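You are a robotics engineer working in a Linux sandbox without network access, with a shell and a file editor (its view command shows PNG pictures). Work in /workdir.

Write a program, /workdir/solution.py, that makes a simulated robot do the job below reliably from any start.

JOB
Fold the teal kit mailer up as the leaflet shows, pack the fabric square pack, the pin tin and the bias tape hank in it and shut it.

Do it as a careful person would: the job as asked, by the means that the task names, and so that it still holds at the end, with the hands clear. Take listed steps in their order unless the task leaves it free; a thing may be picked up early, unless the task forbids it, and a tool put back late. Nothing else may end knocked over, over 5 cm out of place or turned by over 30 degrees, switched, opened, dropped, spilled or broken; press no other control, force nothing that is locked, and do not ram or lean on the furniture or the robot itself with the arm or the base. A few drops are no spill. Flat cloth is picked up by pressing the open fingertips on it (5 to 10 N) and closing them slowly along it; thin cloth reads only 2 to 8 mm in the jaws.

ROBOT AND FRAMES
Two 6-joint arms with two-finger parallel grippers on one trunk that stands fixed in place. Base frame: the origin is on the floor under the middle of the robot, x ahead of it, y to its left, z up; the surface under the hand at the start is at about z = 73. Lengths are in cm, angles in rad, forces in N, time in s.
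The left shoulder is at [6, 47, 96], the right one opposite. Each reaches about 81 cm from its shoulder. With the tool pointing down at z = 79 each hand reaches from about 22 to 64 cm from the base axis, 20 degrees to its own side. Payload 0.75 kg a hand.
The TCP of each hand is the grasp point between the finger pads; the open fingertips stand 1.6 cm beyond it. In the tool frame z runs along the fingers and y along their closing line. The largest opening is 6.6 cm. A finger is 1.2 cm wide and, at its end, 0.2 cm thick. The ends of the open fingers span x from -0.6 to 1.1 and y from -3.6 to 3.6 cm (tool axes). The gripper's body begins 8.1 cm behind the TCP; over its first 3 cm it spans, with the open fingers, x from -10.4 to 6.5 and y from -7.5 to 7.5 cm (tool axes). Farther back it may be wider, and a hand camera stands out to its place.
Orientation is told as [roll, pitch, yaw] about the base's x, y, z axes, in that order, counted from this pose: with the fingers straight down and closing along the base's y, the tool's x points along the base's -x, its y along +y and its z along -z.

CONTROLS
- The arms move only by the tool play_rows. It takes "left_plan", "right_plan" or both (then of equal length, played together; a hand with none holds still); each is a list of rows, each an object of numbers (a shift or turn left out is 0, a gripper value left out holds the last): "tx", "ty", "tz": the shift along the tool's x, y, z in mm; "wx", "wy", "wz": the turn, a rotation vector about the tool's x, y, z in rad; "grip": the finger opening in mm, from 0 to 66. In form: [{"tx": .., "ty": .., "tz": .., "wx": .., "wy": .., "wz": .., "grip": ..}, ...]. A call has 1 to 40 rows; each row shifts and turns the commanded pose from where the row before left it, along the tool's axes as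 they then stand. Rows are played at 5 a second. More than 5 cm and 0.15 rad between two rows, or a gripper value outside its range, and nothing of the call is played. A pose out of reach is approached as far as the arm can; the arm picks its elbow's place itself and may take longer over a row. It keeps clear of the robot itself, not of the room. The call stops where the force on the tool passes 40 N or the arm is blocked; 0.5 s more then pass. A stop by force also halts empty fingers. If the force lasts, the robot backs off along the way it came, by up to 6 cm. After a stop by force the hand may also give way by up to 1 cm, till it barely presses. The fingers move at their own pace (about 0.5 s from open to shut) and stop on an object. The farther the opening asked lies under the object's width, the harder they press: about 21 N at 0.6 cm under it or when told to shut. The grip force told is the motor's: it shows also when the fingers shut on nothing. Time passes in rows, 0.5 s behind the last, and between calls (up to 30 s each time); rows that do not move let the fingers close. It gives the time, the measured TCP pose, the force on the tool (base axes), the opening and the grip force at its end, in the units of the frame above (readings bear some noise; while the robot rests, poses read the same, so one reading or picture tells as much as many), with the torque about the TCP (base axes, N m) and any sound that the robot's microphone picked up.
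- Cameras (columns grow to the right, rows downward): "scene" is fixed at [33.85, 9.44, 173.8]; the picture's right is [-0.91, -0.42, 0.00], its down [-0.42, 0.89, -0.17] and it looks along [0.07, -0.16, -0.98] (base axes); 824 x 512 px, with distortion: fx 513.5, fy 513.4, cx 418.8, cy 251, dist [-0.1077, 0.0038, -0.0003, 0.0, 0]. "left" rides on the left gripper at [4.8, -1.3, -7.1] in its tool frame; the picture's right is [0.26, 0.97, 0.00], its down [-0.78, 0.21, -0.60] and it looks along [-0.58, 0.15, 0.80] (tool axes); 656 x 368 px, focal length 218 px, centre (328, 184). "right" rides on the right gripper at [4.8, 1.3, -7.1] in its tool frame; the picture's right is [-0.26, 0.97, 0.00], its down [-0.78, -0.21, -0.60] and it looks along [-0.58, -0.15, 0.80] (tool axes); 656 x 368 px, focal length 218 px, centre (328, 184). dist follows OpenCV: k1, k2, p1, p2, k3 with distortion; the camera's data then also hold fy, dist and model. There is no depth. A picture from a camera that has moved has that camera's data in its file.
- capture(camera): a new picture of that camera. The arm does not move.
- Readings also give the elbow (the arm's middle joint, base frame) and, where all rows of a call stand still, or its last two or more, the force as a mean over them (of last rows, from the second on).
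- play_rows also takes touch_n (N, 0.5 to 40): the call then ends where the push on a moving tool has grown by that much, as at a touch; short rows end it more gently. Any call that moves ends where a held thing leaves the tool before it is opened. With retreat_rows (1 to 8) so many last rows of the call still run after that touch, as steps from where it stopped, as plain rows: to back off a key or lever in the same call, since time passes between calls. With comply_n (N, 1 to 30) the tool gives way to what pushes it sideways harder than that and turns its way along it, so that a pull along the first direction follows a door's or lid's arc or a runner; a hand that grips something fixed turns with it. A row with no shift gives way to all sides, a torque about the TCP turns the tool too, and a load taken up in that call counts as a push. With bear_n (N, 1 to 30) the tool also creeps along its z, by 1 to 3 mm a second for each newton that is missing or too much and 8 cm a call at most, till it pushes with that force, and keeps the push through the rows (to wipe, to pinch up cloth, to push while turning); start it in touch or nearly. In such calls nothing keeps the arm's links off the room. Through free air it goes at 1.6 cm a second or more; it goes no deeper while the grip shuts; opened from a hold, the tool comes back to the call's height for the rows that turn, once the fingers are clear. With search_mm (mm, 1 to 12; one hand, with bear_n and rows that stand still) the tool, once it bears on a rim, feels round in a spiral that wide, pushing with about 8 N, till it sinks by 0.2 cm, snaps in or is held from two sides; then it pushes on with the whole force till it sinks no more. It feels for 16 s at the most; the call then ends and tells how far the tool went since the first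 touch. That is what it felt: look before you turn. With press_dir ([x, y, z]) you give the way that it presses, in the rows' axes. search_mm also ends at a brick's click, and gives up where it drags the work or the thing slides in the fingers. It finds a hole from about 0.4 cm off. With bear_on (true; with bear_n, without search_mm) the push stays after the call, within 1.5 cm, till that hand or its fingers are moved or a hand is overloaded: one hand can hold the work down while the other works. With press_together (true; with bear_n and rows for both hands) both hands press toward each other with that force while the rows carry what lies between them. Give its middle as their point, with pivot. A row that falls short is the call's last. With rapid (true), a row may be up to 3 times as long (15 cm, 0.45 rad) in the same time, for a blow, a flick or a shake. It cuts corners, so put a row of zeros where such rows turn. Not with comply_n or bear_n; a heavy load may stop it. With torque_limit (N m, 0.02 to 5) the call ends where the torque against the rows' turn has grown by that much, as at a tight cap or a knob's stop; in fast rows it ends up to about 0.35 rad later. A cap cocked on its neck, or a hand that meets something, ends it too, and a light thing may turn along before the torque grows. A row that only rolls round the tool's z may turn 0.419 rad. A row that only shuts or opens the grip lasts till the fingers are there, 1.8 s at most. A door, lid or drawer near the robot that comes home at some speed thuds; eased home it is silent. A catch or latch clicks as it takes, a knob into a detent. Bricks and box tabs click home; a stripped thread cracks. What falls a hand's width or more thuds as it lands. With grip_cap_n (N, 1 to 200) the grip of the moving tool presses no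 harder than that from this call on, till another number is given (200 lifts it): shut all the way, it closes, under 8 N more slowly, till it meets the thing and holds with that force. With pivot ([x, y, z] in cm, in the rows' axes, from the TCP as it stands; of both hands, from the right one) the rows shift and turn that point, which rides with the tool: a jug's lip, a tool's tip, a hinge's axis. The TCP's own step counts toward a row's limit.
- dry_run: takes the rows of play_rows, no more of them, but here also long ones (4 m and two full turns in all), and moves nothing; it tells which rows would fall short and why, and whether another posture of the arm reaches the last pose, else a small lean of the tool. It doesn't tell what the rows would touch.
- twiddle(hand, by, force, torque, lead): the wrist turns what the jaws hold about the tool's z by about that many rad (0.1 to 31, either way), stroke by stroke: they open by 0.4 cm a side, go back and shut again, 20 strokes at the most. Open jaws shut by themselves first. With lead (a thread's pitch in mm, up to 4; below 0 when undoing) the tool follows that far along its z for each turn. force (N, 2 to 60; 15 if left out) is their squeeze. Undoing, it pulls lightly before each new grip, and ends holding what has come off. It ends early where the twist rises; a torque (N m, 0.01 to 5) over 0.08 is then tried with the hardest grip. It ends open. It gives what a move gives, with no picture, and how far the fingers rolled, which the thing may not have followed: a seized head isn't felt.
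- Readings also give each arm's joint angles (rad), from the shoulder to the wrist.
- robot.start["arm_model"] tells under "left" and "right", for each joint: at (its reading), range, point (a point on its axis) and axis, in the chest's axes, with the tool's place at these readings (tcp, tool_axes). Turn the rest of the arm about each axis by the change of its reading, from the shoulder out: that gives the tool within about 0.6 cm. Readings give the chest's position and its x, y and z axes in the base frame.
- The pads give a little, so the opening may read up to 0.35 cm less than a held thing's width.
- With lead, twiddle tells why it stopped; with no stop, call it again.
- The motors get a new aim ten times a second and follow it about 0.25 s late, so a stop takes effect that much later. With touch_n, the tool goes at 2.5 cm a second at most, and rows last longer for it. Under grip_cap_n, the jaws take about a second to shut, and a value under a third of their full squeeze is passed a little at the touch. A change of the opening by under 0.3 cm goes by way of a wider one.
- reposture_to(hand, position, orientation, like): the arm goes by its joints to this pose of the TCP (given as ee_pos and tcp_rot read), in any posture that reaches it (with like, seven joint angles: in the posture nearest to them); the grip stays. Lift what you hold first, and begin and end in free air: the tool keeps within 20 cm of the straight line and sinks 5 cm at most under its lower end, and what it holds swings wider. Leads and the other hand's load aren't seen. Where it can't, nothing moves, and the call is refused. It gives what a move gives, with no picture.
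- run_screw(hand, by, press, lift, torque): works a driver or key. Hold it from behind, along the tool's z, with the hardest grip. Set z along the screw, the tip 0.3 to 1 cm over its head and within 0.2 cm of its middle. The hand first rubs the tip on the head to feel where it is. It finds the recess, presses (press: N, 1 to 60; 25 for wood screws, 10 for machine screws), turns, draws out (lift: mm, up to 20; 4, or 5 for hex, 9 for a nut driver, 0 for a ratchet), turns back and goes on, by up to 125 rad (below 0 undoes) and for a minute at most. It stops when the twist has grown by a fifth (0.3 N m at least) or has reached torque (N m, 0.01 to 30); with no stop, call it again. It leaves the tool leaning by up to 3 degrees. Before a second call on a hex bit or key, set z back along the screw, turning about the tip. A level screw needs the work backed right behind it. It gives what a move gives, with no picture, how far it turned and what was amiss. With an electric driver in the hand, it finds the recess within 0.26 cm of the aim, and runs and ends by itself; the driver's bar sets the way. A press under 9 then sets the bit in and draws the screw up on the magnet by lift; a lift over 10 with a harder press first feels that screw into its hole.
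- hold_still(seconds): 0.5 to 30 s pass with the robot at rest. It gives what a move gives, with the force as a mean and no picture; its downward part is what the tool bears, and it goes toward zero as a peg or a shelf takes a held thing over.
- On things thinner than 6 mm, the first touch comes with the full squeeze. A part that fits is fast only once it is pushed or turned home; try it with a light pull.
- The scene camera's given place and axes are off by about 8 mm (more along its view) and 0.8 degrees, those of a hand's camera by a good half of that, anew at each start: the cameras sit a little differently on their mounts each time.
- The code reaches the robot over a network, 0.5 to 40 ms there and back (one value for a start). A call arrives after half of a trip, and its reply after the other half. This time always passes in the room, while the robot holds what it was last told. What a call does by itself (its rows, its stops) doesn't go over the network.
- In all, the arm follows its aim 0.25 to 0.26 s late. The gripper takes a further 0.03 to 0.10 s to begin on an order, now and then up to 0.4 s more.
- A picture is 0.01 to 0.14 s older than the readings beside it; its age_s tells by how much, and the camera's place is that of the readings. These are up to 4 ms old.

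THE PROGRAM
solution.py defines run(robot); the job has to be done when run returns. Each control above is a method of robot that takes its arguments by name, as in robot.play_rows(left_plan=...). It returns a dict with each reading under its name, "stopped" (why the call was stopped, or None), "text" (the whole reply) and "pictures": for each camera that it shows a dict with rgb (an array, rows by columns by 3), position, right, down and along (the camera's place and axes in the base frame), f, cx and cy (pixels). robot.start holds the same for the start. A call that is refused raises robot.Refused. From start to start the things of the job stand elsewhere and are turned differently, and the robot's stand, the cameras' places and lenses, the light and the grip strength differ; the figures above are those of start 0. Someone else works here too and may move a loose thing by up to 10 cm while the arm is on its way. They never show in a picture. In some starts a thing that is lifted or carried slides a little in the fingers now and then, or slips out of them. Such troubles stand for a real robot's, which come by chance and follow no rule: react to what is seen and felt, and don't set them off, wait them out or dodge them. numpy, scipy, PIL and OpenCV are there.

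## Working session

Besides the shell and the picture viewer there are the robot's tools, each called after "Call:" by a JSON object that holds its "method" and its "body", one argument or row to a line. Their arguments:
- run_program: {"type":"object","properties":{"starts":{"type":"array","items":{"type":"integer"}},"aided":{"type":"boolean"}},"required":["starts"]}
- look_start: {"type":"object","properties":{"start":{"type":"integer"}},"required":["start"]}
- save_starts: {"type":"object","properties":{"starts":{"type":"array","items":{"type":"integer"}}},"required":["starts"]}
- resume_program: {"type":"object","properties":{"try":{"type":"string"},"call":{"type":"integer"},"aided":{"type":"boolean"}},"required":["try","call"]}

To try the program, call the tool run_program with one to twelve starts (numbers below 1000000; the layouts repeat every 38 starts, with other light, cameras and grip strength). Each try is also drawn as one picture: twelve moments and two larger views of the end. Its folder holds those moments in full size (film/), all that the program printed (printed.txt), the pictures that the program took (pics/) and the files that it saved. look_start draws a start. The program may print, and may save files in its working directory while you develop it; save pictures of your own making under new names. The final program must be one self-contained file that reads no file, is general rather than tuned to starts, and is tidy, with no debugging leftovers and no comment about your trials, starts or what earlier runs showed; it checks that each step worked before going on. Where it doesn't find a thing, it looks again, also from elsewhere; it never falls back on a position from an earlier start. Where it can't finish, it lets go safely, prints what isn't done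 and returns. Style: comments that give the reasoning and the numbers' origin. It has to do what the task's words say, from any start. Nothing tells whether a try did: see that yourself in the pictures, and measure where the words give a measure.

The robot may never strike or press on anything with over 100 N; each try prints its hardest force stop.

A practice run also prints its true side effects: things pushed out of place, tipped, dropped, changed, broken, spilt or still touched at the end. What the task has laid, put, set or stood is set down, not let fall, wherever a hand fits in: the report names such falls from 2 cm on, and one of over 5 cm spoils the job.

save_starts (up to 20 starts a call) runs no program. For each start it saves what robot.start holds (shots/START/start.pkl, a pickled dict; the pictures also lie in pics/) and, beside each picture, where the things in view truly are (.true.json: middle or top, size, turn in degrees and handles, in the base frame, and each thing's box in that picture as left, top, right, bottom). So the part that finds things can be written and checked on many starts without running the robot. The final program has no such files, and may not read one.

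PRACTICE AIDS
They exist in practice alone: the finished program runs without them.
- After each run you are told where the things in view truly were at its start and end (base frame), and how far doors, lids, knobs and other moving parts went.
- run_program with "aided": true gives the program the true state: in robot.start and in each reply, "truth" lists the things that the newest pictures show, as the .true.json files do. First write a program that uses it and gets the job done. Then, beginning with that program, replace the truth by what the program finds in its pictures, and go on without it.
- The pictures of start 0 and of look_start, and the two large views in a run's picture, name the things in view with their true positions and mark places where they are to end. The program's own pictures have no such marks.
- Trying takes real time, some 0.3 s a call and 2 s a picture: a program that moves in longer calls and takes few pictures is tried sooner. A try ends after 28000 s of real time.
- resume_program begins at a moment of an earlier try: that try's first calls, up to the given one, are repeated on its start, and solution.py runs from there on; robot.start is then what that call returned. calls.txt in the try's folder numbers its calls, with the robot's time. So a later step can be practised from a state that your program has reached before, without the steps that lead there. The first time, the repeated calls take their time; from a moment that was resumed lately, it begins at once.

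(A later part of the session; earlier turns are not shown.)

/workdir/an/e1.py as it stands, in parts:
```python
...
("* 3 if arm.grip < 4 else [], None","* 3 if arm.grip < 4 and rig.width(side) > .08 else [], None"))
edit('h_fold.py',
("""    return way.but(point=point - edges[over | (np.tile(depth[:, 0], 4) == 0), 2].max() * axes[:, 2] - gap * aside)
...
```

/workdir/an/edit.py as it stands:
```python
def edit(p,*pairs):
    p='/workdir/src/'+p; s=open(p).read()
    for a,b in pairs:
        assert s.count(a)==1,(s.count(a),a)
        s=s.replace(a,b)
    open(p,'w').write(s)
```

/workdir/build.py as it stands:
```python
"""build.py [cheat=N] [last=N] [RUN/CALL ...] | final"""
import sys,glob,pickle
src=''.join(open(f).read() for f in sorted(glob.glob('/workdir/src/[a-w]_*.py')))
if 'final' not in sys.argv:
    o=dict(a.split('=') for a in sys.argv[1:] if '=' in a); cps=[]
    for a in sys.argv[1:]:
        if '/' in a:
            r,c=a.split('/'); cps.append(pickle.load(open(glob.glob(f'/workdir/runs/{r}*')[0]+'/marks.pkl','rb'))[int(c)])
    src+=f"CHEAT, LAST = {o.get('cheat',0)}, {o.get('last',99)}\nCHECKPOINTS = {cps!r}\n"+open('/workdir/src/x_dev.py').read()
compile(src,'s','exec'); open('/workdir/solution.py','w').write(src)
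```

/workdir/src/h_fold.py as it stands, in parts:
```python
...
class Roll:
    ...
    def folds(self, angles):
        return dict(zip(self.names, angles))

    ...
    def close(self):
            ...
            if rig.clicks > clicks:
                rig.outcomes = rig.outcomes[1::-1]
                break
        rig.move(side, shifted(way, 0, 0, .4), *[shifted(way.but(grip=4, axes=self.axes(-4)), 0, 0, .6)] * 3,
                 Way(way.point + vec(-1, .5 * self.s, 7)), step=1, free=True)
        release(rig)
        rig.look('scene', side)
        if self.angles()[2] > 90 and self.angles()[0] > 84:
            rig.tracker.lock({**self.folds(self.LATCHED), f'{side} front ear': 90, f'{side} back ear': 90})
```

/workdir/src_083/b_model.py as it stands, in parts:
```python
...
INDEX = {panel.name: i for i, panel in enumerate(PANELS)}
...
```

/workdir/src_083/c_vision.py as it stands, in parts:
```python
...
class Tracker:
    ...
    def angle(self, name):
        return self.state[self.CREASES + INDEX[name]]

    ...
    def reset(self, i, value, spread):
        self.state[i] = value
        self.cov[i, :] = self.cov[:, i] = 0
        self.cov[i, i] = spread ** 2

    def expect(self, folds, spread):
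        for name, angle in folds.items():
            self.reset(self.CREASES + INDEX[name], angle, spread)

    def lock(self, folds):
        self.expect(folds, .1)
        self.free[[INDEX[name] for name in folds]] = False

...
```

```bash
cd /workdir; cat src/f_rig.py src/j_shut.py
```

```text
# ---------------------------------------------------------------- the robot as a whole

BASE = (np.zeros(3), np.eye(3))


class Rig:
    """Both arms, the cameras, and what is known of the room. Waypoints are in the mailer's frame as last seen."""

    def __init__(self, robot):
        self.robot, self.reply, self.tracker = robot, robot.start, Tracker()
        self.arms = {side: Arm(side, robot.start, self.tracker) for side in SIDES}
        self.whites = {name: table_colour(picture['rgb']) for name, picture in robot.start['pictures'].items()}
        self.things = {'plate': PLATE}  # blocks to keep clear of, by name
        self.nearest = None             # how near to the robot the mailer may come without leaving the table
        self.outcomes = []              # the crease angles that the last move may have left, likeliest first
        self.calibrated, self.wary, self.clicks = False, True, 0

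    def blocks(self):
        return list(self.things.values())

    def take(self, reply):
        self.reply = reply
        self.clicks += sum(line.count('click') for line in reply['text'].splitlines() if 'heard' in line)
        for side, arm in self.arms.items():
            arm.read = read_joints(side, reply)
        return reply

    def wait(self, seconds):
        self.take(self.robot.hold_still(seconds=seconds))

    def send(self, steps, options):
        """Play one call. Returns how many rows were done, and whether it was stopped in a harmless way."""
        plans, aims = {}, {}
        for side, todo in steps.items():
            arm = self.arms[side]
            plans[side + '_plan'], aims[side] = [], [arm.aim]
            for step in todo:
                plans[side + '_plan'].append(arm.row(*step))
                aims[side].append(arm.aim)
        reply = self.take(self.robot.play_rows(**plans, **options))
        short = re.search(r'out of reach.*?row (\d+).*?short by ([\d.]+) cm and ([\d.]+) rad', reply['text'])
        if reply['stopped']:
            for arm in self.arms.values():
                arm.aim = arm.read - arm.sag(arm.read)  # the controller now holds the arms just where they are
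            # A panel that slides between the fingers is reported as having left the tool.
            if 'left the tool' in reply['stopped'] and not any(arm.load for arm in self.arms.values()):
                return max(1, int(re.search(r'stopped in row (\d+)', reply['text'] + 'stopped in row 1')[1]) - 1), True
        elif short:  # that row was the call's last, and was played in part
            row = int(short[1])
            for side in steps:
                self.arms[side].aim = np.mean(aims[side][row - (f'{side} hand out of reach' in reply['text']):row + 1], 0)
            if float(short[2]) < 1.5 and float(short[3]) < .13:
                return row, False
        else:
            return 40, False
        for arm in self.arms.values():
            arm.relax()
        raise Setback(reply['stopped'] or 'a pose is out of reach')

    def play(self, paths, step=3., free=False, frame=None, **options):
        """Move the hands along their waypoints together, in rows of about step cm.
        free says that they end in free air, where any miss is an error of the believed aim."""
        frame = frame or self.tracker.frame()
        steps = {side: self.arms[side].expand(ways, frame, step) for side, ways in paths.items()}
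        done, count = 0, max(map(len, steps.values()))
        while done < count:
            played, stopped = self.send({side: [todo[min(k, len(todo) - 1)] for k in range(done, min(count, done + 40))]
                                         for side, todo in steps.items()}, options)
            done += played
            if stopped:  # go on, and let a holding hand press again
                count = max(count, done + 1)
                steps = {**{side: [(*arm.pose(), arm.grip, arm.push)] for side, arm in self.arms.items()}, **steps}
        if free:
            for arm in (self.arms[side] for side in paths):
                arm.aim = arm.aim + (1 if np.linalg.norm(arm.error()) > .6 else .6) * (arm.read - arm.goal)

    def move(self, side, *ways, **options):
        self.play({side: ways}, **options)

    def creep(self, side, ways):
        """Let the arm settle at each waypoint, so that it cuts no corner."""
        for way in ways:
            self.move(side, way, step=1.2)

    def local(self, way):
        """A waypoint of the base frame in the mailer's frame."""
        origin, basis = self.tracker.frame()
        return way.but(point=basis.T @ (way.point - origin), axes=basis.T @ way.axes)

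    def where(self, side, at=TIP, meant=True):
        """A tool point and the tool's axes in the mailer's frame, as they are meant to be or as they are."""
        arm, (origin, basis) = self.arms[side], self.tracker.frame()
        tcp, axes = arm.pose(arm.goal if meant else arm.read)
        return basis.T @ (tcp + axes @ at - origin), basis.T @ axes

    def width(self, side):
        return self.reply[side + '_grip_width']

    def wrist_turn(self, side, way):
        """The tool's axes at each share of the way to a waypoint, and the largest turn of a wrist joint.
        Turning these joints evenly keeps them clear of their limits and of a flip."""
        origin, basis = self.tracker.frame()
        first, last = inverse(side, *self.arms[side].pose()), inverse(side, origin + basis @ way.tcp(), basis @ way.axes)
        return lambda share: basis.T @ forward(side, first + share * (last - first))[1], np.abs(last - first)[3:].max()

    def travel(self, side, way, *after):
        """Go straight to a waypoint through free air."""
        start, (axes, largest) = self.where(side, way.at)[0], self.wrist_turn(side, way)
        self.move(side, *[Way(start + share * (way.point - start), axes(share), way.grip, way.at)
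                          for share in np.linspace(0, 1, 2 + int(largest / .45))[1:]], *after, free=True)

    def plan(self, side, ways):
        """These waypoints, made clear of the room, the mailer and the other arm."""
        other = self.arms[OTHER[side]]
        return Planner(self.arms[side], self.blocks(), arm_spheres(other.side, *other.pose(), other.grip)).refine(ways)

    def reach(self, side, way, *after, via=(), make_room=True):
        """Go to a waypoint through free air: up and back, over the walls, and down along the fingers."""
        if make_room and not self.arms[OTHER[side]].hold:
            self.park(OTHER[side])
        (start, start_axes), (axes, largest) = self.where(side, way.at), self.wrist_turn(side, way)
        legs = np.r_[0, np.linalg.norm(np.diff([start, *via, way.point], axis=0), axis=1).cumsum() + .01]
        length = legs[-1] + 6 * largest
        rise = min(length / 4, 2 if self.arms[side].load else 6)  # what may slip out is kept low
        corners = [start, start + rise * unit(Z - start_axes[:, 2]), *via, way.point + rise * unit(Z - way.axes[:, 2]), way.point]
        marks = np.r_[0, .2 + .6 * legs / legs[-1], 1]
        ways = [Way([np.interp(share, marks, k) for k in zip(*corners)], axes(np.clip((share - .12) / .76, 0, 1)),
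                    self.arms[side].grip if share < .3 else way.grip, way.at, loose=True)
                for share in np.linspace(0, 1, 4 + int(length / 3))[1:-1]]
        first = ways[0].but(point=start, axes=start_axes, loose=False, slack=.1)
        self.move(side, *self.plan(side, [first, *ways, way.but(slack=.1)])[1:], *after, free=True)

    def park(self, side):
        """Out of the other arm's way and of the scene camera's view of the table."""
        arm, place = self.arms[side], vec(28, 43 * SIDES[side], 96)
        if arm.read[4] < 0:  # the wrist has flipped, and only a move by the joints turns it back
            self.move(side, Way(self.where(side)[0] + 10 * Z), free=True)
            self.take(self.robot.reposture_to(hand=side, position=place.tolist(), orientation=[0, 0, 0],
                                              like=self.robot.start[side + '_joint angles']))
            arm.relax()
            arm.aim = inverse(side, place, attitude())
        elif np.linalg.norm(arm.pose()[0] - place) > 4:
            self.reach(side, self.local(Way(place, attitude(), OPEN)), make_room=False)

    def view(self, camera):
        loaded = camera in SIDES and self.arms[camera].push.any()
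        return View(camera, {**self.reply, **self.robot.capture(camera=camera)}, self.whites[camera], loaded)

    def fit(self, views, slip):
        """Fit the tracker to the pictures, starting from each outcome in turn, and keep the fit that explains most.
        Returns whether the mailer is where that fit has it."""
        fits = []
        for rank, outcome in enumerate(self.outcomes or [{}]):
            tracker, score = copy.deepcopy(self.tracker), 0 if rank else 25
            tracker.expect(outcome, 5)
            for number, view in enumerate(views):
                tracker.loosen(.08 if number else slip)
                score += tracker.update(view)
            card, table = np.transpose([tracker.agreement(view) for view in views])
            score += 300 * (card - table).sum() + 4 * sum(map(tracker.cut_lines, views))
            fits.append((score, tracker, card, table))
        _, tracker, card, table = max(fits, key=lambda fit: fit[0])
        trusted = [view.name == 'scene' or self.wary and not self.arms[view.name].load for view in views]
        if np.any((table > .2 * card + .02) & trusted):
            return False
        self.tracker.state, self.tracker.cov, self.outcomes = tracker.state, tracker.cov, []
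        return True

    def look(self, *cameras, slip=.3):
        if not self.fit([self.view(camera) for camera in cameras], slip):
            raise Setback('the mailer has moved')

    def lookouts(self):
        """Pictures of the table: the scene camera's, and then, as long as more are asked for, the hands'."""
        for side in SIDES:
            self.park(side)
        yield self.view('scene')
        for side, (x, y) in product(SIDES, ((32, 20), (38, 3))):
            self.reach(side, self.local(Way((x, y * SIDES[side], 100), attitude(), OPEN)))
            yield self.view(side)


# ---------------------------------------------------------------- shutting the lid

HALF_DOWN = 50  # at this angle of the lid its wings are inside the side walls, and the tuck flap is still free
AJAR = 26       # where it springs back to from there; under 20 degrees the wings would jump out again


def over_wing(rig, side, wing, lid, grip=SHUT, back=0.):
    """A wing pinched from its far edge. As it turns in, the hand leans, so that the two hands' rails stay apart.
    The hand follows the lid till it is 28 degrees from level, which is as far as the wrist goes."""
    s, folds = SIDES[side], {'lid': lid, f'{side} wing': wing}
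    lean = np.interp(wing, (50, 95), (0, 10))
    point, axes = spot(rig, f'{side} wing', (19, s * 11.6, -max(grip - 1, 0) / 2), folds)
    local = turn(Y, lean) @ turn(Z, s * min(20, 62 - lid)) @ np.array([[0, 0, -1.], [s, 0, 0], [0, -s, 0]])
    return drawn_back(Way(point, axes @ local, grip, finger(s, max(grip, CARD + 2 * sind(lean)))), back)


def beside_tuck(rig, lid, tuck, grip=SHUT, out=0.):
    """The tuck flap pinched from the right."""
    point, axes = spot(rig, 'tuck', (26.7, -6.4 - out, CARD / 2), {'lid': lid, 'tuck': tuck})
    return Way(point, axes @ turn(Z, -10) @ np.array([[1., 0, 0], [0, 0, 1], [0, -1, 0]]), grip)


def astride(rig, lid, tuck, depth, room):
    """One fingertip this deep down the tuck flap's outer face, the other with this much room over the lid."""
    folds, grip = {'lid': lid, 'tuck': tuck}, 5.4
    front, axes = spot(rig, 'tuck', (23.05 + depth, -1, 0), folds)
    rear = np.array([spot(rig, 'lid', (u, -1, -room), folds)[0] for u in np.arange(16, 23, .1)]) - front
    rear = rear[np.abs(np.linalg.norm(rear, axis=1) - grip).argmin()]
    lean = max(18, np.degrees(np.arctan2(rear[2], rear[0])))
    return Way(front, attitude(90, -lean, -8), grip, finger(1, grip),
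               np.interp(tuck, (50, 90), (0, 3)) * axes[:, 2] - 3 * (room == 0) * Z)


def on_top(rig, lid, lean, press=0, gap=0):
    """The rear fingertip on the middle of the lid."""
    return Way(spot(rig, 'lid', (17.8, -1, -gap), {'lid': lid})[0], attitude(90, -lean, -8), WIDE, finger(-1, WIDE), -press * Z)


def turn_wings_in(rig):
    """Each hand turns a wing in, and both bring the lid half down. It springs back part of the way, but by
    then the side walls have caught the wings' slanting edges, and they steer them from there on."""
    def both(*rows):
        rig.play({side: [over_wing(rig, side, *row) for row in rows] for side in SIDES}, step=1.2)

    angle = rig.tracker.angle
    tuck_ways = (beside_tuck(rig, AJAR, 0, 3, 8), beside_tuck(rig, 58, 0), beside_tuck(rig, 45, 97),
                 astride(rig, 47, 53, 4.3, .7), astride(rig, 50, 112, 3.8, .3), astride(rig, 71, 104, 3, 0), on_top(rig, 90, -6))
    wing_rows = ((0, 0, 4, 3), (45, 0), (94, 0), (94, 42), (92, HALF_DOWN), (82, AJAR, 2.2, 5))
    if angle('lid') < 12:  # any lower, the lid is in the way of a hand that takes the front wall
        arrange(rig, [('left', hold_way(rig, 'left', 'rim')), *(('right', way) for way in tuck_ways),
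                      *((side, over_wing(rig, side, *row)) for side in SIDES for row in wing_rows)])
    release(rig)
    for side in SIDES:
        rig.reach(side, over_wing(rig, side, angle(f'{side} wing'), angle('lid'), 4, 6), make_room=side == 'left')
        rig.look(side)
    lid, wings = angle('lid'), {side: angle(f'{side} wing') for side in SIDES}
    rig.play({side: [over_wing(rig, side, wings[side], lid, *row) for row in ((4, 5), (4,), (2,), (), ())]
              for side in SIDES}, step=1.2)
    for side in SIDES:
        check_pinch(rig, side, 'wing')
    both(*((wing, lid) for wing in between(max(wings.values()) + 10, 94, 12)))
    foresee(rig, *({'lid': rest, 'left wing': left, 'right wing': right}
                   for rest, left, right in ((AJAR, 84, 84), (AJAR, 53, 84), (AJAR, 84, 53), (6, 55, 55))))
    for lid in between(lid, HALF_DOWN, 10)[1:]:
        both((94 if lid < HALF_DOWN else 92, lid))
    rig.wait(25)
    both((91, 42), (90, 35), (88, AJAR + 3), *[(85, AJAR + 2, 2.2)] * 6)
    both((82, AJAR + 2, 2.2, 5))
    rig.look('scene', *SIDES, slip=1.5)  # the wings spring out against the fingers, which may make the mailer jump


def check_rim(rig):
    """Fingertips that slip off the rim sink by over 1 cm, as the arm is pushing down."""
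    if rig.where('left', meant=False)[0][2] < 5.9:
        raise Setback('the left hand has slipped off the rim')


def bend_tuck(rig):
    """Pinch the tuck flap from the side, set the lid's crease so that the lid stays half down, and overbend the flap."""
    angle, way = rig.tracker.angle, partial(beside_tuck, rig)
    rig.park('right')
    hold(rig, {'left': 'rim'})
    rig.reach('right', way(angle('lid'), angle('tuck'), 3, 10), way(angle('lid'), angle('tuck'), 3, 4))
    rig.outcomes = [{'tuck': angle('tuck') + knock} for knock in (0, 20, 40)]  # only this side view would show a knock
    rig.look('right')
    lid, tuck = angle('lid'), angle('tuck')
    rig.move('right', way(lid, tuck, 3, 2), free=True)
    check_rim(rig)
    # The jaws close a little farther down, since pulling the lid back could let a wing jump out.
    lower = np.clip(45, lid, lid + 7)
    foresee(rig, {'lid': 47, 'tuck': 54, 'left wing': 89, 'right wing': 89}, *({f'{side} wing': 53} for side in SIDES))
    rig.move('right', way(lid, tuck, 3), *(way(lower, tuck, grip) for grip in (3, 1.5, SHUT, SHUT, SHUT)), step=1.2)
    check_pinch(rig, 'right', 'tuck flap')
    rig.move('right', *(way(lid, tuck) for lid in between(lower, 58, 5)), step=1)  # beyond 58 degrees it would stay too low
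    rig.wait(5)
    check_rim(rig)
    rig.move('right', *(way(lid, max(tuck, least)) for lid, least in ((53, 12), (48, 25), (46, 40), (45, 55))), step=1.2)
    rig.move('right', *(way(45, bent) for bent in (70, 85, 97)), step=1.2)
    rig.wait(5)
    rig.move('right', way(46, 80), way(47, 56), *[way(47, 52, 1.5)] * 5, way(47, 52, 1.5, 4), way(47, 52, 4.5, 11),
             step=1.2, free=True)
    rig.look('right')


def tuck_in(rig):
    """Astride the lid's edge, one fingertip folds the tuck flap under while the other steers the lid down behind
    the front wall. Then that fingertip presses the lid home, where the flap's friction keeps it."""
    angle, way = rig.tracker.angle, partial(astride, rig)
    hold(rig, {'left': 'rim'})
    if angle('lid') < 64:
        start = drawn_back(way(angle('lid'), angle('tuck'), 4.3, .7), 3)
        rig.travel('right', shifted(start, 0, -18, 2), start)
        rig.look('right')
        lid, tuck = angle('lid'), angle('tuck')
        foresee(rig, {'lid': 70, 'tuck': 99}, {'lid': 70, 'tuck': 35})
        for row in ((lid, tuck, 4.3, .7), (lid, max(tuck, 66), 4.3, .7), (lid + 1, 81, 4.2, .7), (lid + 2, 97, 4, .6),
                    (lid + 3, 112, 3.8, .3), (max(56, lid + 4), 113, 3.5, 0), (max(61, lid + 5), 112, 3.3, 0),
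                    (66, 109, 3.1, 0), (71, 104, 3, 0)):
            check_rim(rig)
            rig.move('right', way(*row), step=1.2)
    else:
        rig.reach('right', on_top(rig, angle('lid'), 15, gap=3))
    rig.outcomes = [{'lid': 90, 'tuck': 88}, {'lid': 76, 'tuck': 98}, {'lid': 74, 'tuck': 30}, {'lid': 50, 'tuck': 55}]
    rig.creep('right', [on_top(rig, *row) for row in ((71, 15, 3), (73, 5, 3), (78, -3, 3), (84, -6, 4), (90, -6, 6), (90, -6, 12))])
    rig.wait(10)
    felt = 90 - np.degrees((rig.where('right', finger(-1, WIDE), meant=False)[0][2] - 6.6) / 5.8)
    rig.move('right', on_top(rig, 90, -6, gap=4), Way((-7, -12, 16), attitude(70, 0, -25), WIDE), free=True)
    rig.look('scene', 'right', 'left')
    # The pictures show whether the lid has sprung up again. Its last 10 degrees the fingertip's height tells better.
    if angle('lid') > 79:
        rig.tracker.expect({'lid': felt}, 2)


def shut(rig):
    angle = rig.tracker.angle
    if min(angle('left wing'), angle('right wing')) < 70 and angle('lid') < 36:
        turn_wings_in(rig)
    elif angle('tuck') < 45:
        bend_tuck(rig)
    else:
        tuck_in(rig)
```

```bash
cd /workdir; cat src/i_pack.py src/x_dev.py
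```

```text
# ---------------------------------------------------------------- packing

TABLE_MIDDLE, TABLE_HALF = vec(45, -12, TABLE_Z), (38, 62)  # the part of the room that is searched
FLOOR = .35      # the tray's floor and the mailer's base lie about this high over the table
GRASP = .3       # how far over that floor the fingertips take an item: low, as the items are only 1.6 cm high


@dataclass
class Item:
    name: str
    colour: str
    size: tuple          # length, width and height
    level: float         # the height at which its colour shows: the tin's sides are red too
    place: tuple = None  # x, y and yaw of its length, as last seen
    packed: bool = False
    span: tuple = None   # once it is packed, from where to where it lies across the mailer

    def spot(self, tracker, view, frame, half, cell):
        """The patch of its colour that is most like it in size: how far off that is, and x, y and yaw in the frame."""
        found = [(np.inf, None)]
        for points in tracker.patches(view, view.masks[self.colour], frame, half, cell, .6 * self.size[0] - 1):
            if len(points) * cell ** 2 > 3:  # the hank's two blue ends together cover 12 cm2
                middle, (a, b), yaw = cv2.minAreaRect(np.float32(points))
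                miss = abs(max(a, b) - self.size[0]) + abs(min(a, b) - self.size[1])
                found.append((miss, vec(*middle, yaw + 90 * (a < b))))
        return min(found, key=lambda k: k[0])

    def see(self, rig, view, tolerance=1.6):
        """Look for it in a picture: near its last place if that is a hand's picture, else all over the table."""
        near = view.name in SIDES and self.place is not None
        middle, half = (vec(*self.place[:2], TABLE_Z), (16, 16)) if near else (TABLE_MIDDLE, TABLE_HALF)
        miss, place = self.spot(rig.tracker, view, (middle + (FLOOR + self.level) * Z, np.eye(3)), half, .1 if near else .15)
        if miss < tolerance:
            self.place = place + (*middle[:2], 0)
            rig.things[self.name] = Block.around(self.corners(), 0, 0, 2.1, loose=True)
        return miss < tolerance

    def corners(self):
        half = vec(*self.size[:2], 0) / 2
        return put(self.place[None], half * [(1, 1, 0), (1, -1, 0), (-1, -1, 0), (-1, 1, 0)])[0]

    def check_packed(self, rig):
        """It counts as packed with its middle well inside the walls, which stand at u = 5.5 and v = 8.4."""
        origin, basis = rig.tracker.frame()
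        u, v, _ = ((self.corners() - origin) @ basis).T
        self.packed, self.span = abs(u.mean()) < 4 and abs(v.mean()) < 7, (v.min(), v.max())
        if self.packed:
            del rig.things[self.name]


def find(rig, item):
    for number, view in enumerate(rig.lookouts()):
        if item.see(rig, view, 1.6 + .5 * number):  # one that is half hidden, or lies on its side, does in the end
            return
        item.place = None
    raise Setback(f'the {item.name} is not to be seen')


def map_room(rig, view, items):
    """Mark what else stands on the table, from a picture of the scene camera."""
    tracker, frame = rig.tracker, (TABLE_MIDDLE, np.eye(3))
    if all([item.see(rig, view) for item in items if not item.packed]) and not any(item.packed for item in items):
        # The tray is of clear plastic and hardly shows. Its rim runs 2.6 cm outside the items.
        rig.things['tray'] = Block.around(np.vstack([item.corners() for item in items]), 2.6, 0, 1.3, loose=True)
    yellow = tracker.patches(view, view.masks['yellow'], frame, TABLE_HALF, .4, .4)
    for number, points in enumerate(points for points in yellow if len(points) * .4 ** 2 > 80):
        rig.things[f'envelope {number}'] = Block.around(points + TABLE_MIDDLE[:2], .3, 0, 3.6, loose=True)  # with its flap
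    # Teal that lies wholly beyond the blank is printed on the leaflet, from 5 cm over its foot on. It leans far back.
    placed = tracker.placed()
    teal = [np.c_[points, np.zeros(len(points))] + TABLE_MIDDLE
            for points in tracker.patches(view, view.votes > 0, frame, TABLE_HALF, .4, .4)]
    printed = [points for points in teal if len(points) > 60 and points[:, 0].min() > tracker.pose()[0] + 20
               and panel_distances(placed, points).min() > 3]
    if printed and 'leaflet' not in rig.things:
        (x, right, _), left = np.vstack(printed).min(0), np.vstack(printed)[:, 1].max()
        for name, foot, height in (('leaflet', x - 5, 4), ('leaflet top', x + 2, 16)):
            rig.things[name] = Block((foot + 20, (left + right) / 2, TABLE_Z), (20, (left - right) / 2 + 6, height))


def choose_grasp(rig, item, sides):
    """The hand and waypoint (base frame) that take an item across its width, and the hand's lean along it.
    In the mailer the hand must lean about 16 degrees toward its mount, so it best takes the item that way too.
    Leaning across lifts one fingertip, so little of that is allowed. The right hand spares sliding the mailer."""
    opening, options = min(OPEN, item.size[1] + 1.9), []
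    quarters = range(0, 360, 90 if item.size[0] == item.size[1] else 180)
    blocks, placed = [block for name, block in rig.things.items() if name != item.name], rig.tracker.placed()
    for side, quarter, lean, across in product(sides, quarters, range(1, 37, 5), range(-10, 11, 5)):
        axes = turn(Z, item.place[2] + quarter) @ attitude(0, lean, across)
        way = Way((*item.place[:2], TABLE_Z + FLOOR + GRASP + .35 * opening * sind(abs(across))), axes, opening)
        body = arm_spheres(side, way.tcp(), axes, opening)
        body = body[body[:, 5] == 0]
        lack = max(overreach(side, way.tcp(), axes).max() + .5, (body[:, 3] - clearance(blocks, body[:, :3])).max() + 1, 0)
        hindered = max((body[:, 3] + 1 - panel_distances(placed, body[:, :3])).max(), 0)
        options.append((lack + .2 * hindered + .02 * abs(lean - 16) + .05 * abs(across) + .7 * (side == 'left'), side, way, lean))
    return min(options, key=lambda option: option[0])[1:]


def slot_way(item, items, lean):
    """Where to set an item down, and how far to the right of that to lower it, clear of its neighbour.
    The items go side by side from the left, a finger's thickness apart, and leave 1 cm along the walls for the
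    wings. The camera is toward the lid. Near a side wall the hand leans to the middle, as the fingers thicken."""
    half = item.size[1] / 2
    limit = 7.1 - half
    places = np.arange(limit, -limit - .05, -.1)
    costs = -.1 * places
    for low, high in (other.span for other in items if other.packed):
        costs += np.maximum(np.minimum(places - low, high - places) + half + .5, 0)
    v = places[costs.argmin()]
    across = np.interp(v, (-limit, 2 - limit, limit - 2, limit), (-14, 0, 0, 14))
    axes = turn(Z, 180) @ attitude(0, np.clip(lean, 12, 22), across)
    return Way((.8, v, CARD + GRASP + .1 + half * sind(abs(across))), axes, SHUT), np.clip(v + limit + .3, 0, .9)


def pick(rig, side, item, way, lean):
    """Take an item, aiming by the hand's own camera. Returns the grasp that was used and its lean."""
    for _ in range(4):
        rig.reach(side, rig.local(drawn_back(way, 6)))
        before = item.place
        if not item.see(rig, rig.view(side), 2.5):
            raise Setback(f'the {item.name} is not where it was')
        _, way, lean = choose_grasp(rig, item, [side])
        if np.linalg.norm((item.place - before)[:2]) < 1.2 and rig.wrist_turn(side, rig.local(way))[1] < .3:
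            break
    rig.move(side, drawn_back(way, 4), drawn_back(way, 2.2), frame=BASE, step=1.5, free=True)
    rig.move(side, way, frame=BASE, step=.7)
    rig.move(side, *[way.but(grip=SHUT)] * 4, frame=BASE)
    if not 1 < rig.width(side) < item.size[1] + .8:
        raise Setback(f'the {side} hand has no hold of the {item.name}')
    del rig.things[item.name]
    rig.arms[side].load = item.size[0] / 2
    return way, lean


def slid(rig, side, item, lean):
    """The item's middle in the tool's frame. It may have slid along the pads."""
    tcp, axes = rig.arms[side].pose()
    basis = axes @ attitude(0, lean).T
    miss, place = item.spot(rig.tracker, rig.view(side), (tcp + axes @ TIP + (item.level - GRASP) * basis[:, 2], basis), (7, 5), .08)
    return TIP + (axes.T @ basis[:, 0] * place[0] if miss < 1.5 else 0)


def set_down(rig, side, down, aside):
    """Lower an item its last 2 cm. The fit is tight, so a finger may come to bear on the neighbour. The hand then
    stops short, by less than the items' height, and opening the jaws shoves the neighbour aside."""
    with suppress(Setback):
        for way in (shifted(down, 0, -aside, 1.1), shifted(down, 0, -aside, .4), down.but(push=-2 * Z)):
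            rig.move(side, way, step=.4)
            if rig.arms[side].error()[2] > .9:
                break


def pack(rig, item, items):
    """Carry one item from wherever it lies into the mailer and set it down on the base."""
    release(rig)
    find(rig, item)
    item.check_packed(rig)
    if item.packed:
        return
    side, way, lean = choose_grasp(rig, item, SIDES)
    body = arm_spheres(side, way.tcp(), way.axes, way.grip)[:-3]
    down = slot_way(item, items, lean)[0]
    arrange(rig, [(side, down), (side, shifted(down, 0, 0, 9))], blocks=[Block.around(body, 3, 5, 30)])
    release(rig)
    way, lean = pick(rig, side, item, way, lean)
    arm, width = rig.arms[side], rig.width(side)
    # Round the lid, whose wings stand out to v = 13.6, and in over the walls, which are 6.75 high.
    (down, aside), (u, v, _) = slot_way(item, items, lean), rig.where(side)[0]
    via = [vec(along, np.sign(v) * out, 10) for along, out in ((14, 22), (4, 23), (-2, 17)) if along < u]

    def check_held():
        if rig.width(side) < width - 1:
            raise Setback(f'the {item.name} has slipped out')

    try:
        rig.move(side, shifted(way.but(grip=SHUT), 0, 0, 6), frame=BASE, step=1.5, free=True)
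        check_held()
        rig.reach(side, shifted(down, -.8, -aside, 9), via=via)
        check_held()
        rig.look('scene', side)
        down = down.but(at=slid(rig, side, item, lean))
        rig.move(side, shifted(down, 0, -aside, 7.5), shifted(down, 0, -aside, 2.2), step=1.2, free=True)
        set_down(rig, side, down, aside)
    except Setback:
        if rig.width(side) > width - 1:  # still held: put it back
            rig.move(side, Way((*rig.where(side)[0][:2], 10)))
            rig.reach(side, rig.local(shifted(way.but(grip=SHUT), 0, 0, 6)), via=via[::-1])
            rig.move(side, way.but(grip=SHUT), frame=BASE, step=1)
        raise
    finally:
        arm.load = 0.
    loose = Way(*rig.where(side), width + .8)  # barely open, not to shove the neighbour
    rig.move(side, *[loose] * 4, drawn_back(loose, 2), shifted(loose, -.8, -.25 * down.point[1], 9), step=1, free=True)
    item.place = vec(*(arm.pose()[0][:2]), 0)
    if item.see(rig, rig.view(side), 2.5):
        item.check_packed(rig)




# ================= development only
import pickle, base64, zlib, sys, time, traceback
np.set_printoptions(precision=2, suppress=True, linewidth=200)
LOG = open('log.txt', 'w')
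def log(*a): print(*a, file=LOG, flush=True)
def abbr(n): return ''.join(w[0] for w in n.split()).upper()
def short(n): return n.replace('teal kit mailer', '').strip().replace('lid wing', 'wing').replace('outer wall', 'outer').replace('inner wall', 'inner').replace('wall top', 'top').replace(' wall', '').replace('tuck flap', 'tuck')
def fm(v, n=1): return ','.join(f'{k:.{n}f}' for k in v)
def caller():
    f = sys._getframe(2)
    while f.f_code.co_name in ('move', 'creep', 'play', 'send', 'both', 'look', 'fit', 'view', '<listcomp>', 'travel', 'reach'): f = f.f_back
    return f'{f.f_code.co_name}:{f.f_lineno}'
class Counter:
    def __init__(s, robot): s.r = robot; s.n = 0; s.start = robot.start; s.Refused = robot.Refused
    def __getattr__(s, k):
        def f(**kw):
            r = getattr(s.r, k)(**kw); s.n += 1; return r
        return f
class Dev(Rig):
    def __init__(s, robot):
        robot.start.setdefault('pictures', {}); super().__init__(Counter(robot)); s.last_tr = {}; s.fits = []; s.saved = {}; s.flags = []; s.seen = []
    def save(s, number, items):
        d = (s.robot.n, number, s.tracker.state, s.tracker.cov.astype(np.float32), {h: {k: v for k, v in a.__dict__.items() if k not in ('tracker', 'grasp')} for h, a in s.arms.items()},
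             {k: b.__dict__ for k, b in s.things.items()}, {k: getattr(s, k) for k in ('nearest', 'outcomes', 'calibrated', 'wary', 'clicks', 'whites')} | {'free': s.tracker.free}, [(i.place, i.packed, i.span) for i in items])
        s.saved[s.robot.n] = (s.reply['t'], base64.b64encode(zlib.compress(pickle.dumps(d))).decode())
    def load(s, text, items):
        s.robot.n, number, s.tracker.state, cov, arms, things, extra, its = pickle.loads(zlib.decompress(base64.b64decode(text)))
        s.tracker.cov = cov.astype(float) + 1e-7 * np.eye(len(cov))
        for h in SIDES: s.arms[h].__dict__.update(arms[h])
        for k, d in things.items(): s.things[k] = Block((0, 0, 0), (0, 0, 0)); s.things[k].__dict__.update(d)
        s.__dict__.update(extra); s.tracker.free = extra.get('free', s.tracker.free)
        for h, a in s.arms.items():
            if a.hold and a.grasp is None: k, a.hold = a.hold, None; a.grasp = hold_way(s, h, k); a.hold = k
        for i, k in zip(items, its): i.place, i.packed, i.span = (*k, (0, 0))[:3]
        return number
    def dump(s):
        pickle.dump(s.saved, open('marks.pkl', 'wb')); pickle.dump((s.fits, s.seen), open('fits.pkl', 'wb')); pickle.dump(s.whites, open('whites.pkl', 'wb'))
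    def truth(s, r):
        o = {}
        for t in r.get('truth') or []:
            n = short(t['name'])
            if 'now' in t: o[n] = t['now']
            elif n == '': o['box'] = vec(*t['centre'][:2], (t['yaw'] + 270) % 360 - 180, t['centre'][2] - 73.1, t['tilt'])
            elif n in ('pin tin', 'bias tape hank', 'fabric square pack'): o[n] = vec(*t['centre'], t['yaw'], t['tilt'])
        return o
    def tr(s, r):
        o = ''
        for n, x in s.truth(r).items():
            d = np.abs(x - s.last_tr.get(n, 0))
            if n == 'box':
                if (d * [1, 1, .15, 1, .15]).max() > .16: o += f'|{fm(x)}| '; s.last_tr[n] = x
            elif np.ndim(x):
                if (d * [1, 1, 1, .1, .1]).max() > .3: o += f'{abbr(n)}<{fm(x)}> '; s.last_tr[n] = x
            elif d > 1.5: o += f'{abbr(n)}={x:.0f} '; s.last_tr[n] = x
        return o
    def take(s, r):
        super().take(r)
        s.notes = [l[:140] for l in r['text'].split('\n') if not any(k in l for k in ('ee_pos', 'tcp_rot', 'ft_force', 'moment', 'grip_w', 'finger_f', 'joint angles', 'joints allow', 'elbow:', 'chest', 'mean force', 'stops so far')) and not l.startswith('t: ')]
        s.pending = getattr(s, 'pending', []) + s.notes
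        return r
    def play(s, paths, *a, **kw):
        try: super().play(paths, *a, **kw)
        finally:
            r = s.reply; B = s.tracker.frame()[1]; notes, s.pending = getattr(s, 'pending', []), []
            for h, w in paths.items():
                log(s.robot.n, caller(), h[0], fm(s.where(h, w[-1].at, False)[0]), 'e', fm(B.T @ s.arms[h].error()), 'F', fm(B.T @ vec(*r[h + '_ft_force']), 0), f"g{r[h + '_grip_width']:.2f}", *(['H', fm(B.T @ vec(*r[OTHER[h] + '_ft_force']), 0)] if s.arms[OTHER[h]].push.any() else []), *notes, s.tr(r))
                if any('reach' in n for n in notes): s.flags.append(f'{s.robot.n}reach')
                notes = []
    def view(s, cam):
        r = s.robot.capture(camera=cam); v = View(cam, {**s.reply, **r}, s.whites[cam], cam in SIDES and s.arms[cam].push.any())
        v.n, v.truth = s.robot.n, s.truth(r); v.rec = (v.n, cam, {k: x for k, x in v.data.items() if k != 'rgb'}, v.joints, v.loaded, v.truth)
        s.seen.append((v.rec, s.tracker.state.copy(), caller())); return v
    def fit(s, views, slip):
        T = s.tracker; outcomes = s.outcomes; s.fits.append(([v.rec for v in views], T.state.copy(), T.cov.astype(np.float32), outcomes, slip, caller()))
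        ok = super().fit(views, slip); tr = {}
        for v in views: tr.update(v.truth)
        off = {p.name: T.angle(p.name) - tr[p.name] for p in PANELS[1:] if p.name in tr and abs(T.angle(p.name) - tr[p.name]) > 3}
        e = T.pose() - tr['box'][:3] if 'box' in tr else np.zeros(3)
        log(s.robot.n, caller(), 'LOOK', *[v.name[0] + '(%.2f,%.2f)' % T.agreement(v) for v in views], 'ok' if ok else 'MISPLACED', fm(T.pose()), 'err', fm(e), *[f'{abbr(n)}:{T.angle(n):.0f}/{tr[n]:.0f}' for n in off], *[f'[{abbr(n)}={T.angle(n):.0f}]' for n in (outcomes or [{}])[0]], s.tr({'truth': None}))
        if CHEAT and ok:
            for n, d in off.items():
                if abs(d) > CHEAT: T.expect({n: tr[n]}, 2); s.flags.append(f'{s.robot.n}{abbr(n)}{d:+.0f}')
        if ok and np.abs(e[:2]).max() > 1.3: s.flags.append(f'{s.robot.n}pose{fm(e)}')
        return ok
_attempt = attempt
def run(robot):
    rig, items = Dev(robot), make_items(); first = 0
    for t, text in CHECKPOINTS:
        if abs(t - robot.start['t']) < .3 and t > 0: first = rig.load(text, items)
    steps = job(rig, items); line = ''
    try:
        for number, (name, done, action) in list(enumerate(steps))[first:LAST]:
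            rig.save(number, items); log('==', name, 'call', rig.robot.n, 't', rig.reply['t']); count = [0]
            def counted(): count[0] += 1; log('-- try', count[0], 'call', rig.robot.n); rig.save(number, items); action()
            ok = attempt(rig, items, done, counted)
            line += f" {number}{'x%d' % count[0] if count[0] != 1 else ''}{'(' + ' '.join(rig.flags[:4]) + ')' if rig.flags else ''}"; rig.flags = []
            if not ok: back_off(rig); line += ' NOT DONE ' + name; break
        else: rig.save(number + 1, items); line += ' DONE'
        finish(rig)
    except Exception: line += traceback.format_exc()[-600:]
    finally: rig.dump(); print(line)
```

```bash
cd /workdir/an; cat > e2.py <<'EOF'
from edit import edit
edit('c_vision.py',
("""        for name, angle in folds.items():
            self.reset(self.CREASES + INDEX[name], angle, spread)
""", """        for name, angle in folds.items():
            if self.free[INDEX[name]]:
                self.reset(self.CREASES + INDEX[name], angle, spread)
"""))
edit('h_fold.py',
("""            rig.tracker.lock({**self.folds(self.LATCHED), f'{side} front ear': 90, f'{side} back ear': 90})
""", """            rig.tracker.lock({**self.folds(self.LATCHED), f'{side} front ear': 90, f'{side} back ear': 90})
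            if rig.tracker.angle(f'{self.other} inner') > 95:  # all four ears are trapped, which keeps their walls upright
                rig.tracker.lock({'back': 90, 'front': 89})
"""))
EOF
python e2.py; cd ..; python build.py; cd an; (FAST=1 timeout 500 python dry.py 1 > ../tmp/d1.txt 2>&1 &); FAST=1 timeout 500 python dry.py 14 > ../tmp/d2.txt 2>&1; sleep 15; tail -5 ../tmp/d1.txt ../tmp/d2.txt
```

```text
tail: option used in invalid context -- 5
```

```bash
cd /workdir; tail -n 8 tmp/d1.txt; echo; tail -n 8 tmp/d2.txt; pgrep -a python
```

```text
14 [ 38.6 -18.4   1. ] ['envelope 0', 'leaflet', 'leaflet top']
   lirwp:[33,-18,1] libw:[33,-14,1] lifp:[39,-14,1] folbei:[39,-12,2] crlf:[39,-11,2] pafsp:L26 [37,-3,2] papt:L16 pabth:L16 [34,-2,26] shl:[37,-2,10] 
   sim 993s calls 302 cpu 103s
```

```bash
cd /workdir; sleep 20; tail -n 8 tmp/d1.txt; cp -r src src_084; python build.py; grep -n "^CHEAT\|^LAST\|^CHECKPOINTS" solution.py
```

```text
   lilip:2[29,-21,2] lifp:[40,-21,2] [43,-21,2] stbwu:[43,-22,2] folbei:[38,-22,26] folfei:[41,-22,18] forbei:[35,-19,18] rarf:[37,-16,34] crrf:[32,-15,18] ralf:[34,-21,2] crlf:[32,-12,10] pafsp:R16 [37,-22,42] papt:L16 [32,-10,-46] pabth:L16 shl:[38,-13,-6] 
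   lift the front panel: slide-tray@arrange:184:0.5
   fold the right back ear in: slide-tray@arrange:184:0.5
   raise the left flap: slide-tray@arrange:184:0.5
   lock the left wall: lj5@close:295:1.0 ljump@close:295:0.4
   pack the pin tin: slide-tray@arrange:184:0.6
   shut the lid: slide-tray@arrange:184:0.6
   sim 1086s calls 331 cpu 134s
1990:CHEAT, LAST = 0, 99
1991:CHECKPOINTS = []
```

Call:
{"method": "run_program", "body": {
  "starts": [117,119,121,124,128,130,133,137,138,141,143,148],
  "aided": true
}}

```text
start 117: the program ran to its end; ended at 1483 s after 581 calls; force stops 0; side effects: none; picture: runs/084_start117/film.png
truly, at the start (base frame, cm): teal kit mailer middle [29.4, -20.9, 73.1], turned -75.0 degrees; fabric square pack middle [46.1, 19.0, 74.2], turned 107.0 degrees; teal kit mailer inside top [29.8, -20.8, 73.3], turned -75.0 degrees; pin tin middle [38.4, 17.6, 74.2], turned 98.0 degrees; bias tape hank middle [31.2, 15.2, 74.2], turned 106.0 degrees; notions tray middle [38.8, 17.3, 73.6], turned 103.0 degrees; teal kit mailer left inner wall middle [24.4, -2.1, 73.1], turned to 0.0 degrees (shut 90.0, open 0.0); teal kit mailer left back ear middle [34.8, -7.5, 73.1], turned to 0.0 degrees (shut 90.0, open 0.0); teal kit mailer left wall top middle [25.3, -5.4, 73.1], turned to 0.0 degrees (shut 90.0, open 0.0); teal kit mailer left lid wing middle [43.6, -6.2, 73.1], turned to 0.0 degrees (shut 90.0, open 0.0); teal kit mailer back wall middle [37.9, -18.6, 73.1], turned to -0.0 degrees (shut 90.0, open 0.0); teal kit mailer left outer wall middle [26.2, -8.8, 73.1], turned to -0.0 degrees (shut 90.0, open 0.0); teal kit mailer front wall middle [20.9, -23.1, 73.1], turned to 0.0 degrees (shut 90.0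, open 0.0); teal kit mailer left front ear middle [18.1, -12.0, 73.1], turned to -0.0 degrees (shut 90.0, open 0.0); teal kit mailer right outer wall middle [32.6, -32.9, 73.1], turned to -0.0 degrees (shut 90.0, open 0.0); teal kit mailer lid middle [46.3, -16.4, 73.1], turned to -0.0 degrees (shut 90.0, open 0.0)
truly, at the end (base frame, cm): teal kit mailer middle [36.2, -4.0, 73.2], turned -103.0 degrees; bias tape hank middle [36.0, -9.0, 74.1], turned -16.0 degrees; teal kit mailer right wall top middle [34.2, -12.8, 79.5], turned to 80.3 degrees (shut 90.0, open 0.0); notions tray middle [39.3, 17.8, 73.6], turned 103.0 degrees; teal kit mailer right lid wing middle [34.1, -11.9, 78.1], turned to 88.8 degrees (shut 90.0, open 0.0); teal kit mailer right outer wall middle [34.1, -13.1, 76.3], turned to 89.6 degrees (shut 90.0, open 0.0); teal kit mailer right inner wall middle [34.3, -12.4, 76.5], turned to 98.9 degrees (shut 90.0, open 0.0); teal kit mailer right front ear middle [31.0, -12.0, 76.2], turned to 89.5 degrees (shut 90.0, open 0.0); padded mailer middle [59.1, -57.3, 73.7], turned -81.0 degrees; teal kit mailer lid middle [36.4, -4.0, 80.4], turned to 79.0 degrees (shut 90.0, open 0.0); teal kit mailer left wall top middle [38.3, 4.8, 79.4], turned to 95.0 degrees (shut 90.0, open 0.0); teal kit mailer left front ear middle [35.1, 5.5, 76.2], turned to 89.5 degrees (shut 90.0, open 0.0); teal kit mailer tuck flap middle [31.1, -2.8, 78.6], turned to 98.2 degrees (shut 90.0, open 0.0); teal kit mailer left lid wing middle [37.8, 4.1, 78.2], turned to 88.7 degrees (shut 90.0, open 0.0); teal kit mailer left outer wall middle [38.4, 5.1, 76.3], turned to 89.6 degrees (shut 90.0, open 0.0)
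truly, parts that move: teal kit mailer left inner wall turns from 90 (shut) to 0 (open) degrees: 0 at the start, -3 to 111.3 on the way, 84.3 at the end; teal kit mailer left back ear turns from 90 (shut) to 0 (open) degrees: 0 at the start, -6.4 to 137.4 on the way, 89.5 at the end; teal kit mailer left wall top turns from 90 (shut) to 0 (open) degrees: 0 at the start, -5.1 to 98 on the way, 95 at the end; teal kit mailer left lid wing turns from 90 (shut) to 0 (open) degrees: 0 at the start, -0.3 to 96.4 on the way, 88.7 at the end; teal kit mailer back wall turns from 90 (shut) to 0 (open) degrees: -0 at the start, -0.1 to 91.6 on the way, 90.7 at the end; teal kit mailer left outer wall turns from 90 (shut) to 0 (open) degrees: -0 at the start, -1.4 to 90.4 on the way, 89.6 at the end; teal kit mailer front wall turns from 90 (shut) to 0 (open) degrees: 0 at the start, 0 to 148.9 on the way, 88.4 at the end; teal kit mailer left front ear turns from 90 (shut) to 0 (open) degrees: -0 at the start, -29.7 to 139.5 on the way, 89.5 at the end
 0 1x2 2x2 3x2 4 5x2 6 7x2 8 9 10 11 12 13 14 15 16 17 18 19 20 21x10 NOT DONE shut the lid

start 119: the program ran to its end; ended at 1339 s after 499 calls; force stops 0; side effects: none; picture: runs/084_start119/film.png
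truly, at the start (base frame, cm): teal kit mailer middle [31.8, -16.3, 73.1], turned -103.0 degrees; fabric square pack middle [44.8, 13.3, 74.2], turned -105.0 degrees; teal kit mailer inside top [32.2, -16.4, 73.3], turned -103.0 degrees; pin tin middle [52.0, 10.4, 74.2], turned -114.0 degrees; bias tape hank middle [59.3, 8.5, 74.2], turned -106.0 degrees; teal kit mailer left inner wall middle [36.2, 2.6, 73.1], turned to 0.0 degrees (shut 90.0, open 0.0); teal kit mailer front wall middle [23.2, -14.3, 73.1], turned to 0.0 degrees (shut 90.0, open 0.0); teal kit mailer back wall middle [40.4, -18.3, 73.1], turned to -0.0 degrees (shut 90.0, open 0.0); teal kit mailer left outer wall middle [34.6, -4.2, 73.1], turned to -0.0 degrees (shut 90.0, open 0.0); teal kit mailer left wall top middle [35.4, -0.8, 73.1], turned to 0.0 degrees (shut 90.0, open 0.0); teal kit mailer left front ear middle [26.0, -3.2, 73.1], turned to -0.0 degrees (shut 90.0, open 0.0); teal kit mailer left back ear middle [42.8, -7.1, 73.1], turned to 0.0 degrees (shut 90.0, open 0.0); teal kit mailer right outer wall middle [28.9, -28.5, 73.1], turned to -0.0 degrees (shut 90.0, open 0.0); teal kit mailer right front ear middle [20.7, -25.5, 73.1], turned to -0.0 degrees (shut 90.0, open 0.0); teal kit mailer right back ear middle [37.6, -29.5, 73.1], turned to 0.0 degrees (shut 90.0, open 0.0); notions tray middle [51.8, 10.8, 73.6], turned -109.0 degrees
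truly, at the end (base frame, cm): teal kit mailer middle [35.8, -5.0, 73.2], turned -112.0 degrees; mailer flap middle [35.1, -55.2, 75.5], turned to -0.0 degrees (shut 0.0, open 135.0); teal kit mailer right wall top middle [32.4, -13.4, 79.5], turned to 80.3 degrees (shut 90.0, open 0.0); teal kit mailer right outer wall middle [32.3, -13.7, 76.3], turned to 89.6 degrees (shut 90.0, open 0.0); teal kit mailer right inner wall middle [32.6, -13.0, 76.5], turned to 98.9 degrees (shut 90.0, open 0.0); teal kit mailer right lid wing middle [32.8, -12.7, 76.9], turned to 89.0 degrees (shut 90.0, open 0.0); padded mailer middle [51.1, -58.4, 73.7], turned 79.0 degrees; teal kit mailer lid middle [35.8, -5.0, 79.2], turned to 91.2 degrees (shut 90.0, open 0.0); teal kit mailer back wall middle [41.0, -7.0, 76.3], turned to 91.2 degrees (shut 90.0, open 0.0); teal kit mailer left front ear middle [36.1, 4.6, 76.2], turned to 89.5 degrees (shut 90.0, open 0.0); teal kit mailer left wall top middle [39.1, 3.4, 79.4], turned to 95.0 degrees (shut 90.0, open 0.0)
truly, parts that move: teal kit mailer left inner wall turns from 90 (shut) to 0 (open) degrees: 0 at the start, -5.1 to 112 on the way, 84.9 at the end; teal kit mailer front wall turns from 90 (shut) to 0 (open) degrees: 0 at the start, 0 to 145.5 on the way, 89 at the end; teal kit mailer back wall turns from 90 (shut) to 0 (open) degrees: -0 at the start, -0.1 to 91.2 on the way, 91.2 at the end; teal kit mailer left outer wall turns from 90 (shut) to 0 (open) degrees: -0 at the start, -1 to 90.4 on the way, 89.6 at the end; teal kit mailer left wall top turns from 90 (shut) to 0 (open) degrees: 0 at the start, -3.5 to 98 on the way, 95 at the end; teal kit mailer left front ear turns from 90 (shut) to 0 (open) degrees: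 -0 at the start, -20.8 to 138.9 on the way, 89.5 at the end; teal kit mailer left back ear turns from 90 (shut) to 0 (open) degrees: 0 at the start, -6.8 to 135.3 on the way, 89.5 at the end; teal kit mailer right outer wall turns from 90 (shut) to 0 (open) degrees: -0 at the start, -0.1 to 90.4 on the way, 89.6 at the end
 0 1x2 2x2 3x2 4 5x2 6 7 8 9 10 11 12 13 14 15 16 17 18 19 20 21x3 DONE

start 121: the program ran to its end; ended at 1395 s after 538 calls; force stops 0; side effects: none; picture: runs/084_start121/film.png
truly, at the start (base frame, cm): teal kit mailer middle [38.2, -17.0, 73.1], turned -105.0 degrees; fabric square pack middle [51.6, 20.8, 74.2], turned -160.0 degrees; teal kit mailer inside top [38.6, -17.1, 73.3], turned -105.0 degrees; pin tin middle [53.3, 13.2, 74.2], turned -169.0 degrees; bias tape hank middle [56.0, 6.2, 74.2], turned -161.0 degrees; teal kit mailer front wall middle [29.7, -14.8, 73.1], turned to 0.0 degrees (shut 90.0, open 0.0); teal kit mailer back wall middle [46.7, -19.2, 73.1], turned to -0.0 degrees (shut 90.0, open 0.0); teal kit mailer right outer wall middle [35.0, -29.1, 73.1], turned to -0.0 degrees (shut 90.0, open 0.0); teal kit mailer right front ear middle [26.9, -26.0, 73.1], turned to -0.0 degrees (shut 90.0, open 0.0); teal kit mailer right back ear middle [43.7, -30.3, 73.1], turned to 0.0 degrees (shut 90.0, open 0.0); teal kit mailer right wall top middle [34.1, -32.5, 73.1], turned to 0.0 degrees (shut 90.0, open 0.0); teal kit mailer left outer wall middle [41.3, -4.9, 73.1], turned to -0.0 degrees (shut 90.0, open 0.0); teal kit mailer left front ear middle [32.7, -3.7, 73.1], turned to -0.0 degrees (shut 90.0, open 0.0); teal kit mailer left back ear middle [49.4, -8.1, 73.1], turned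 to 0.0 degrees (shut 90.0, open 0.0); teal kit mailer right inner wall middle [33.3, -35.8, 73.1], turned to 0.0 degrees (shut 90.0, open 0.0); teal kit mailer lid middle [55.1, -21.4, 73.1], turned to -0.0 degrees (shut 90.0, open 0.0)
truly, at the end (base frame, cm): teal kit mailer middle [37.0, -0.6, 73.2], turned -69.0 degrees; padded mailer middle [57.3, -52.7, 73.7], turned -94.0 degrees; teal kit mailer left wall top middle [33.8, 7.8, 79.4], turned to 95.0 degrees (shut 90.0, open 0.0); teal kit mailer right wall top middle [40.1, -9.1, 79.5], turned to 80.8 degrees (shut 90.0, open 0.0); teal kit mailer left outer wall middle [33.7, 8.1, 76.3], turned to 89.6 degrees (shut 90.0, open 0.0); teal kit mailer right outer wall middle [40.2, -9.4, 76.3], turned to 89.6 degrees (shut 90.0, open 0.0); teal kit mailer left inner wall middle [33.9, 7.5, 76.3], turned to 85.1 degrees (shut 90.0, open 0.0); teal kit mailer left lid wing middle [34.2, 7.2, 76.9], turned to 88.2 degrees (shut 90.0, open 0.0); teal kit mailer right inner wall middle [40.0, -8.7, 76.5], turned to 98.5 degrees (shut 90.0, open 0.0)
truly, parts that move: teal kit mailer front wall turns from 90 (shut) to 0 (open) degrees: 0 at the start, 0 to 147.3 on the way, 89.2 at the end; teal kit mailer back wall turns from 90 (shut) to 0 (open) degrees: -0 at the start, -0.1 to 91.2 on the way, 90.5 at the end; teal kit mailer right outer wall turns from 90 (shut) to 0 (open) degrees: -0 at the start, -0.1 to 90.5 on the way, 89.6 at the end; teal kit mailer right front ear turns from 90 (shut) to 0 (open) degrees: -0 at the start, -25.8 to 144.2 on the way, 89.5 at the end; teal kit mailer right back ear turns from 90 (shut) to 0 (open) degrees: 0 at the start, -6.7 to 135.6 on the way, 89.5 at the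 end; teal kit mailer right wall top turns from 90 (shut) to 0 (open) degrees: 0 at the start, -3.5 to 98 on the way, 80.8 at the end; teal kit mailer left outer wall turns from 90 (shut) to 0 (open) degrees: -0 at the start, -0.8 to 90.5 on the way, 89.6 at the end; teal kit mailer left front ear turns from 90 (shut) to 0 (open) degrees: -0 at the start, -25.8 to 141.3 on the way, 89.5 at the end
 0 1x2 2x2 3x2 4 5x2 6 7 8 9 10 11 12 13 14 15 16 17 18 19 20 21x3 DONE

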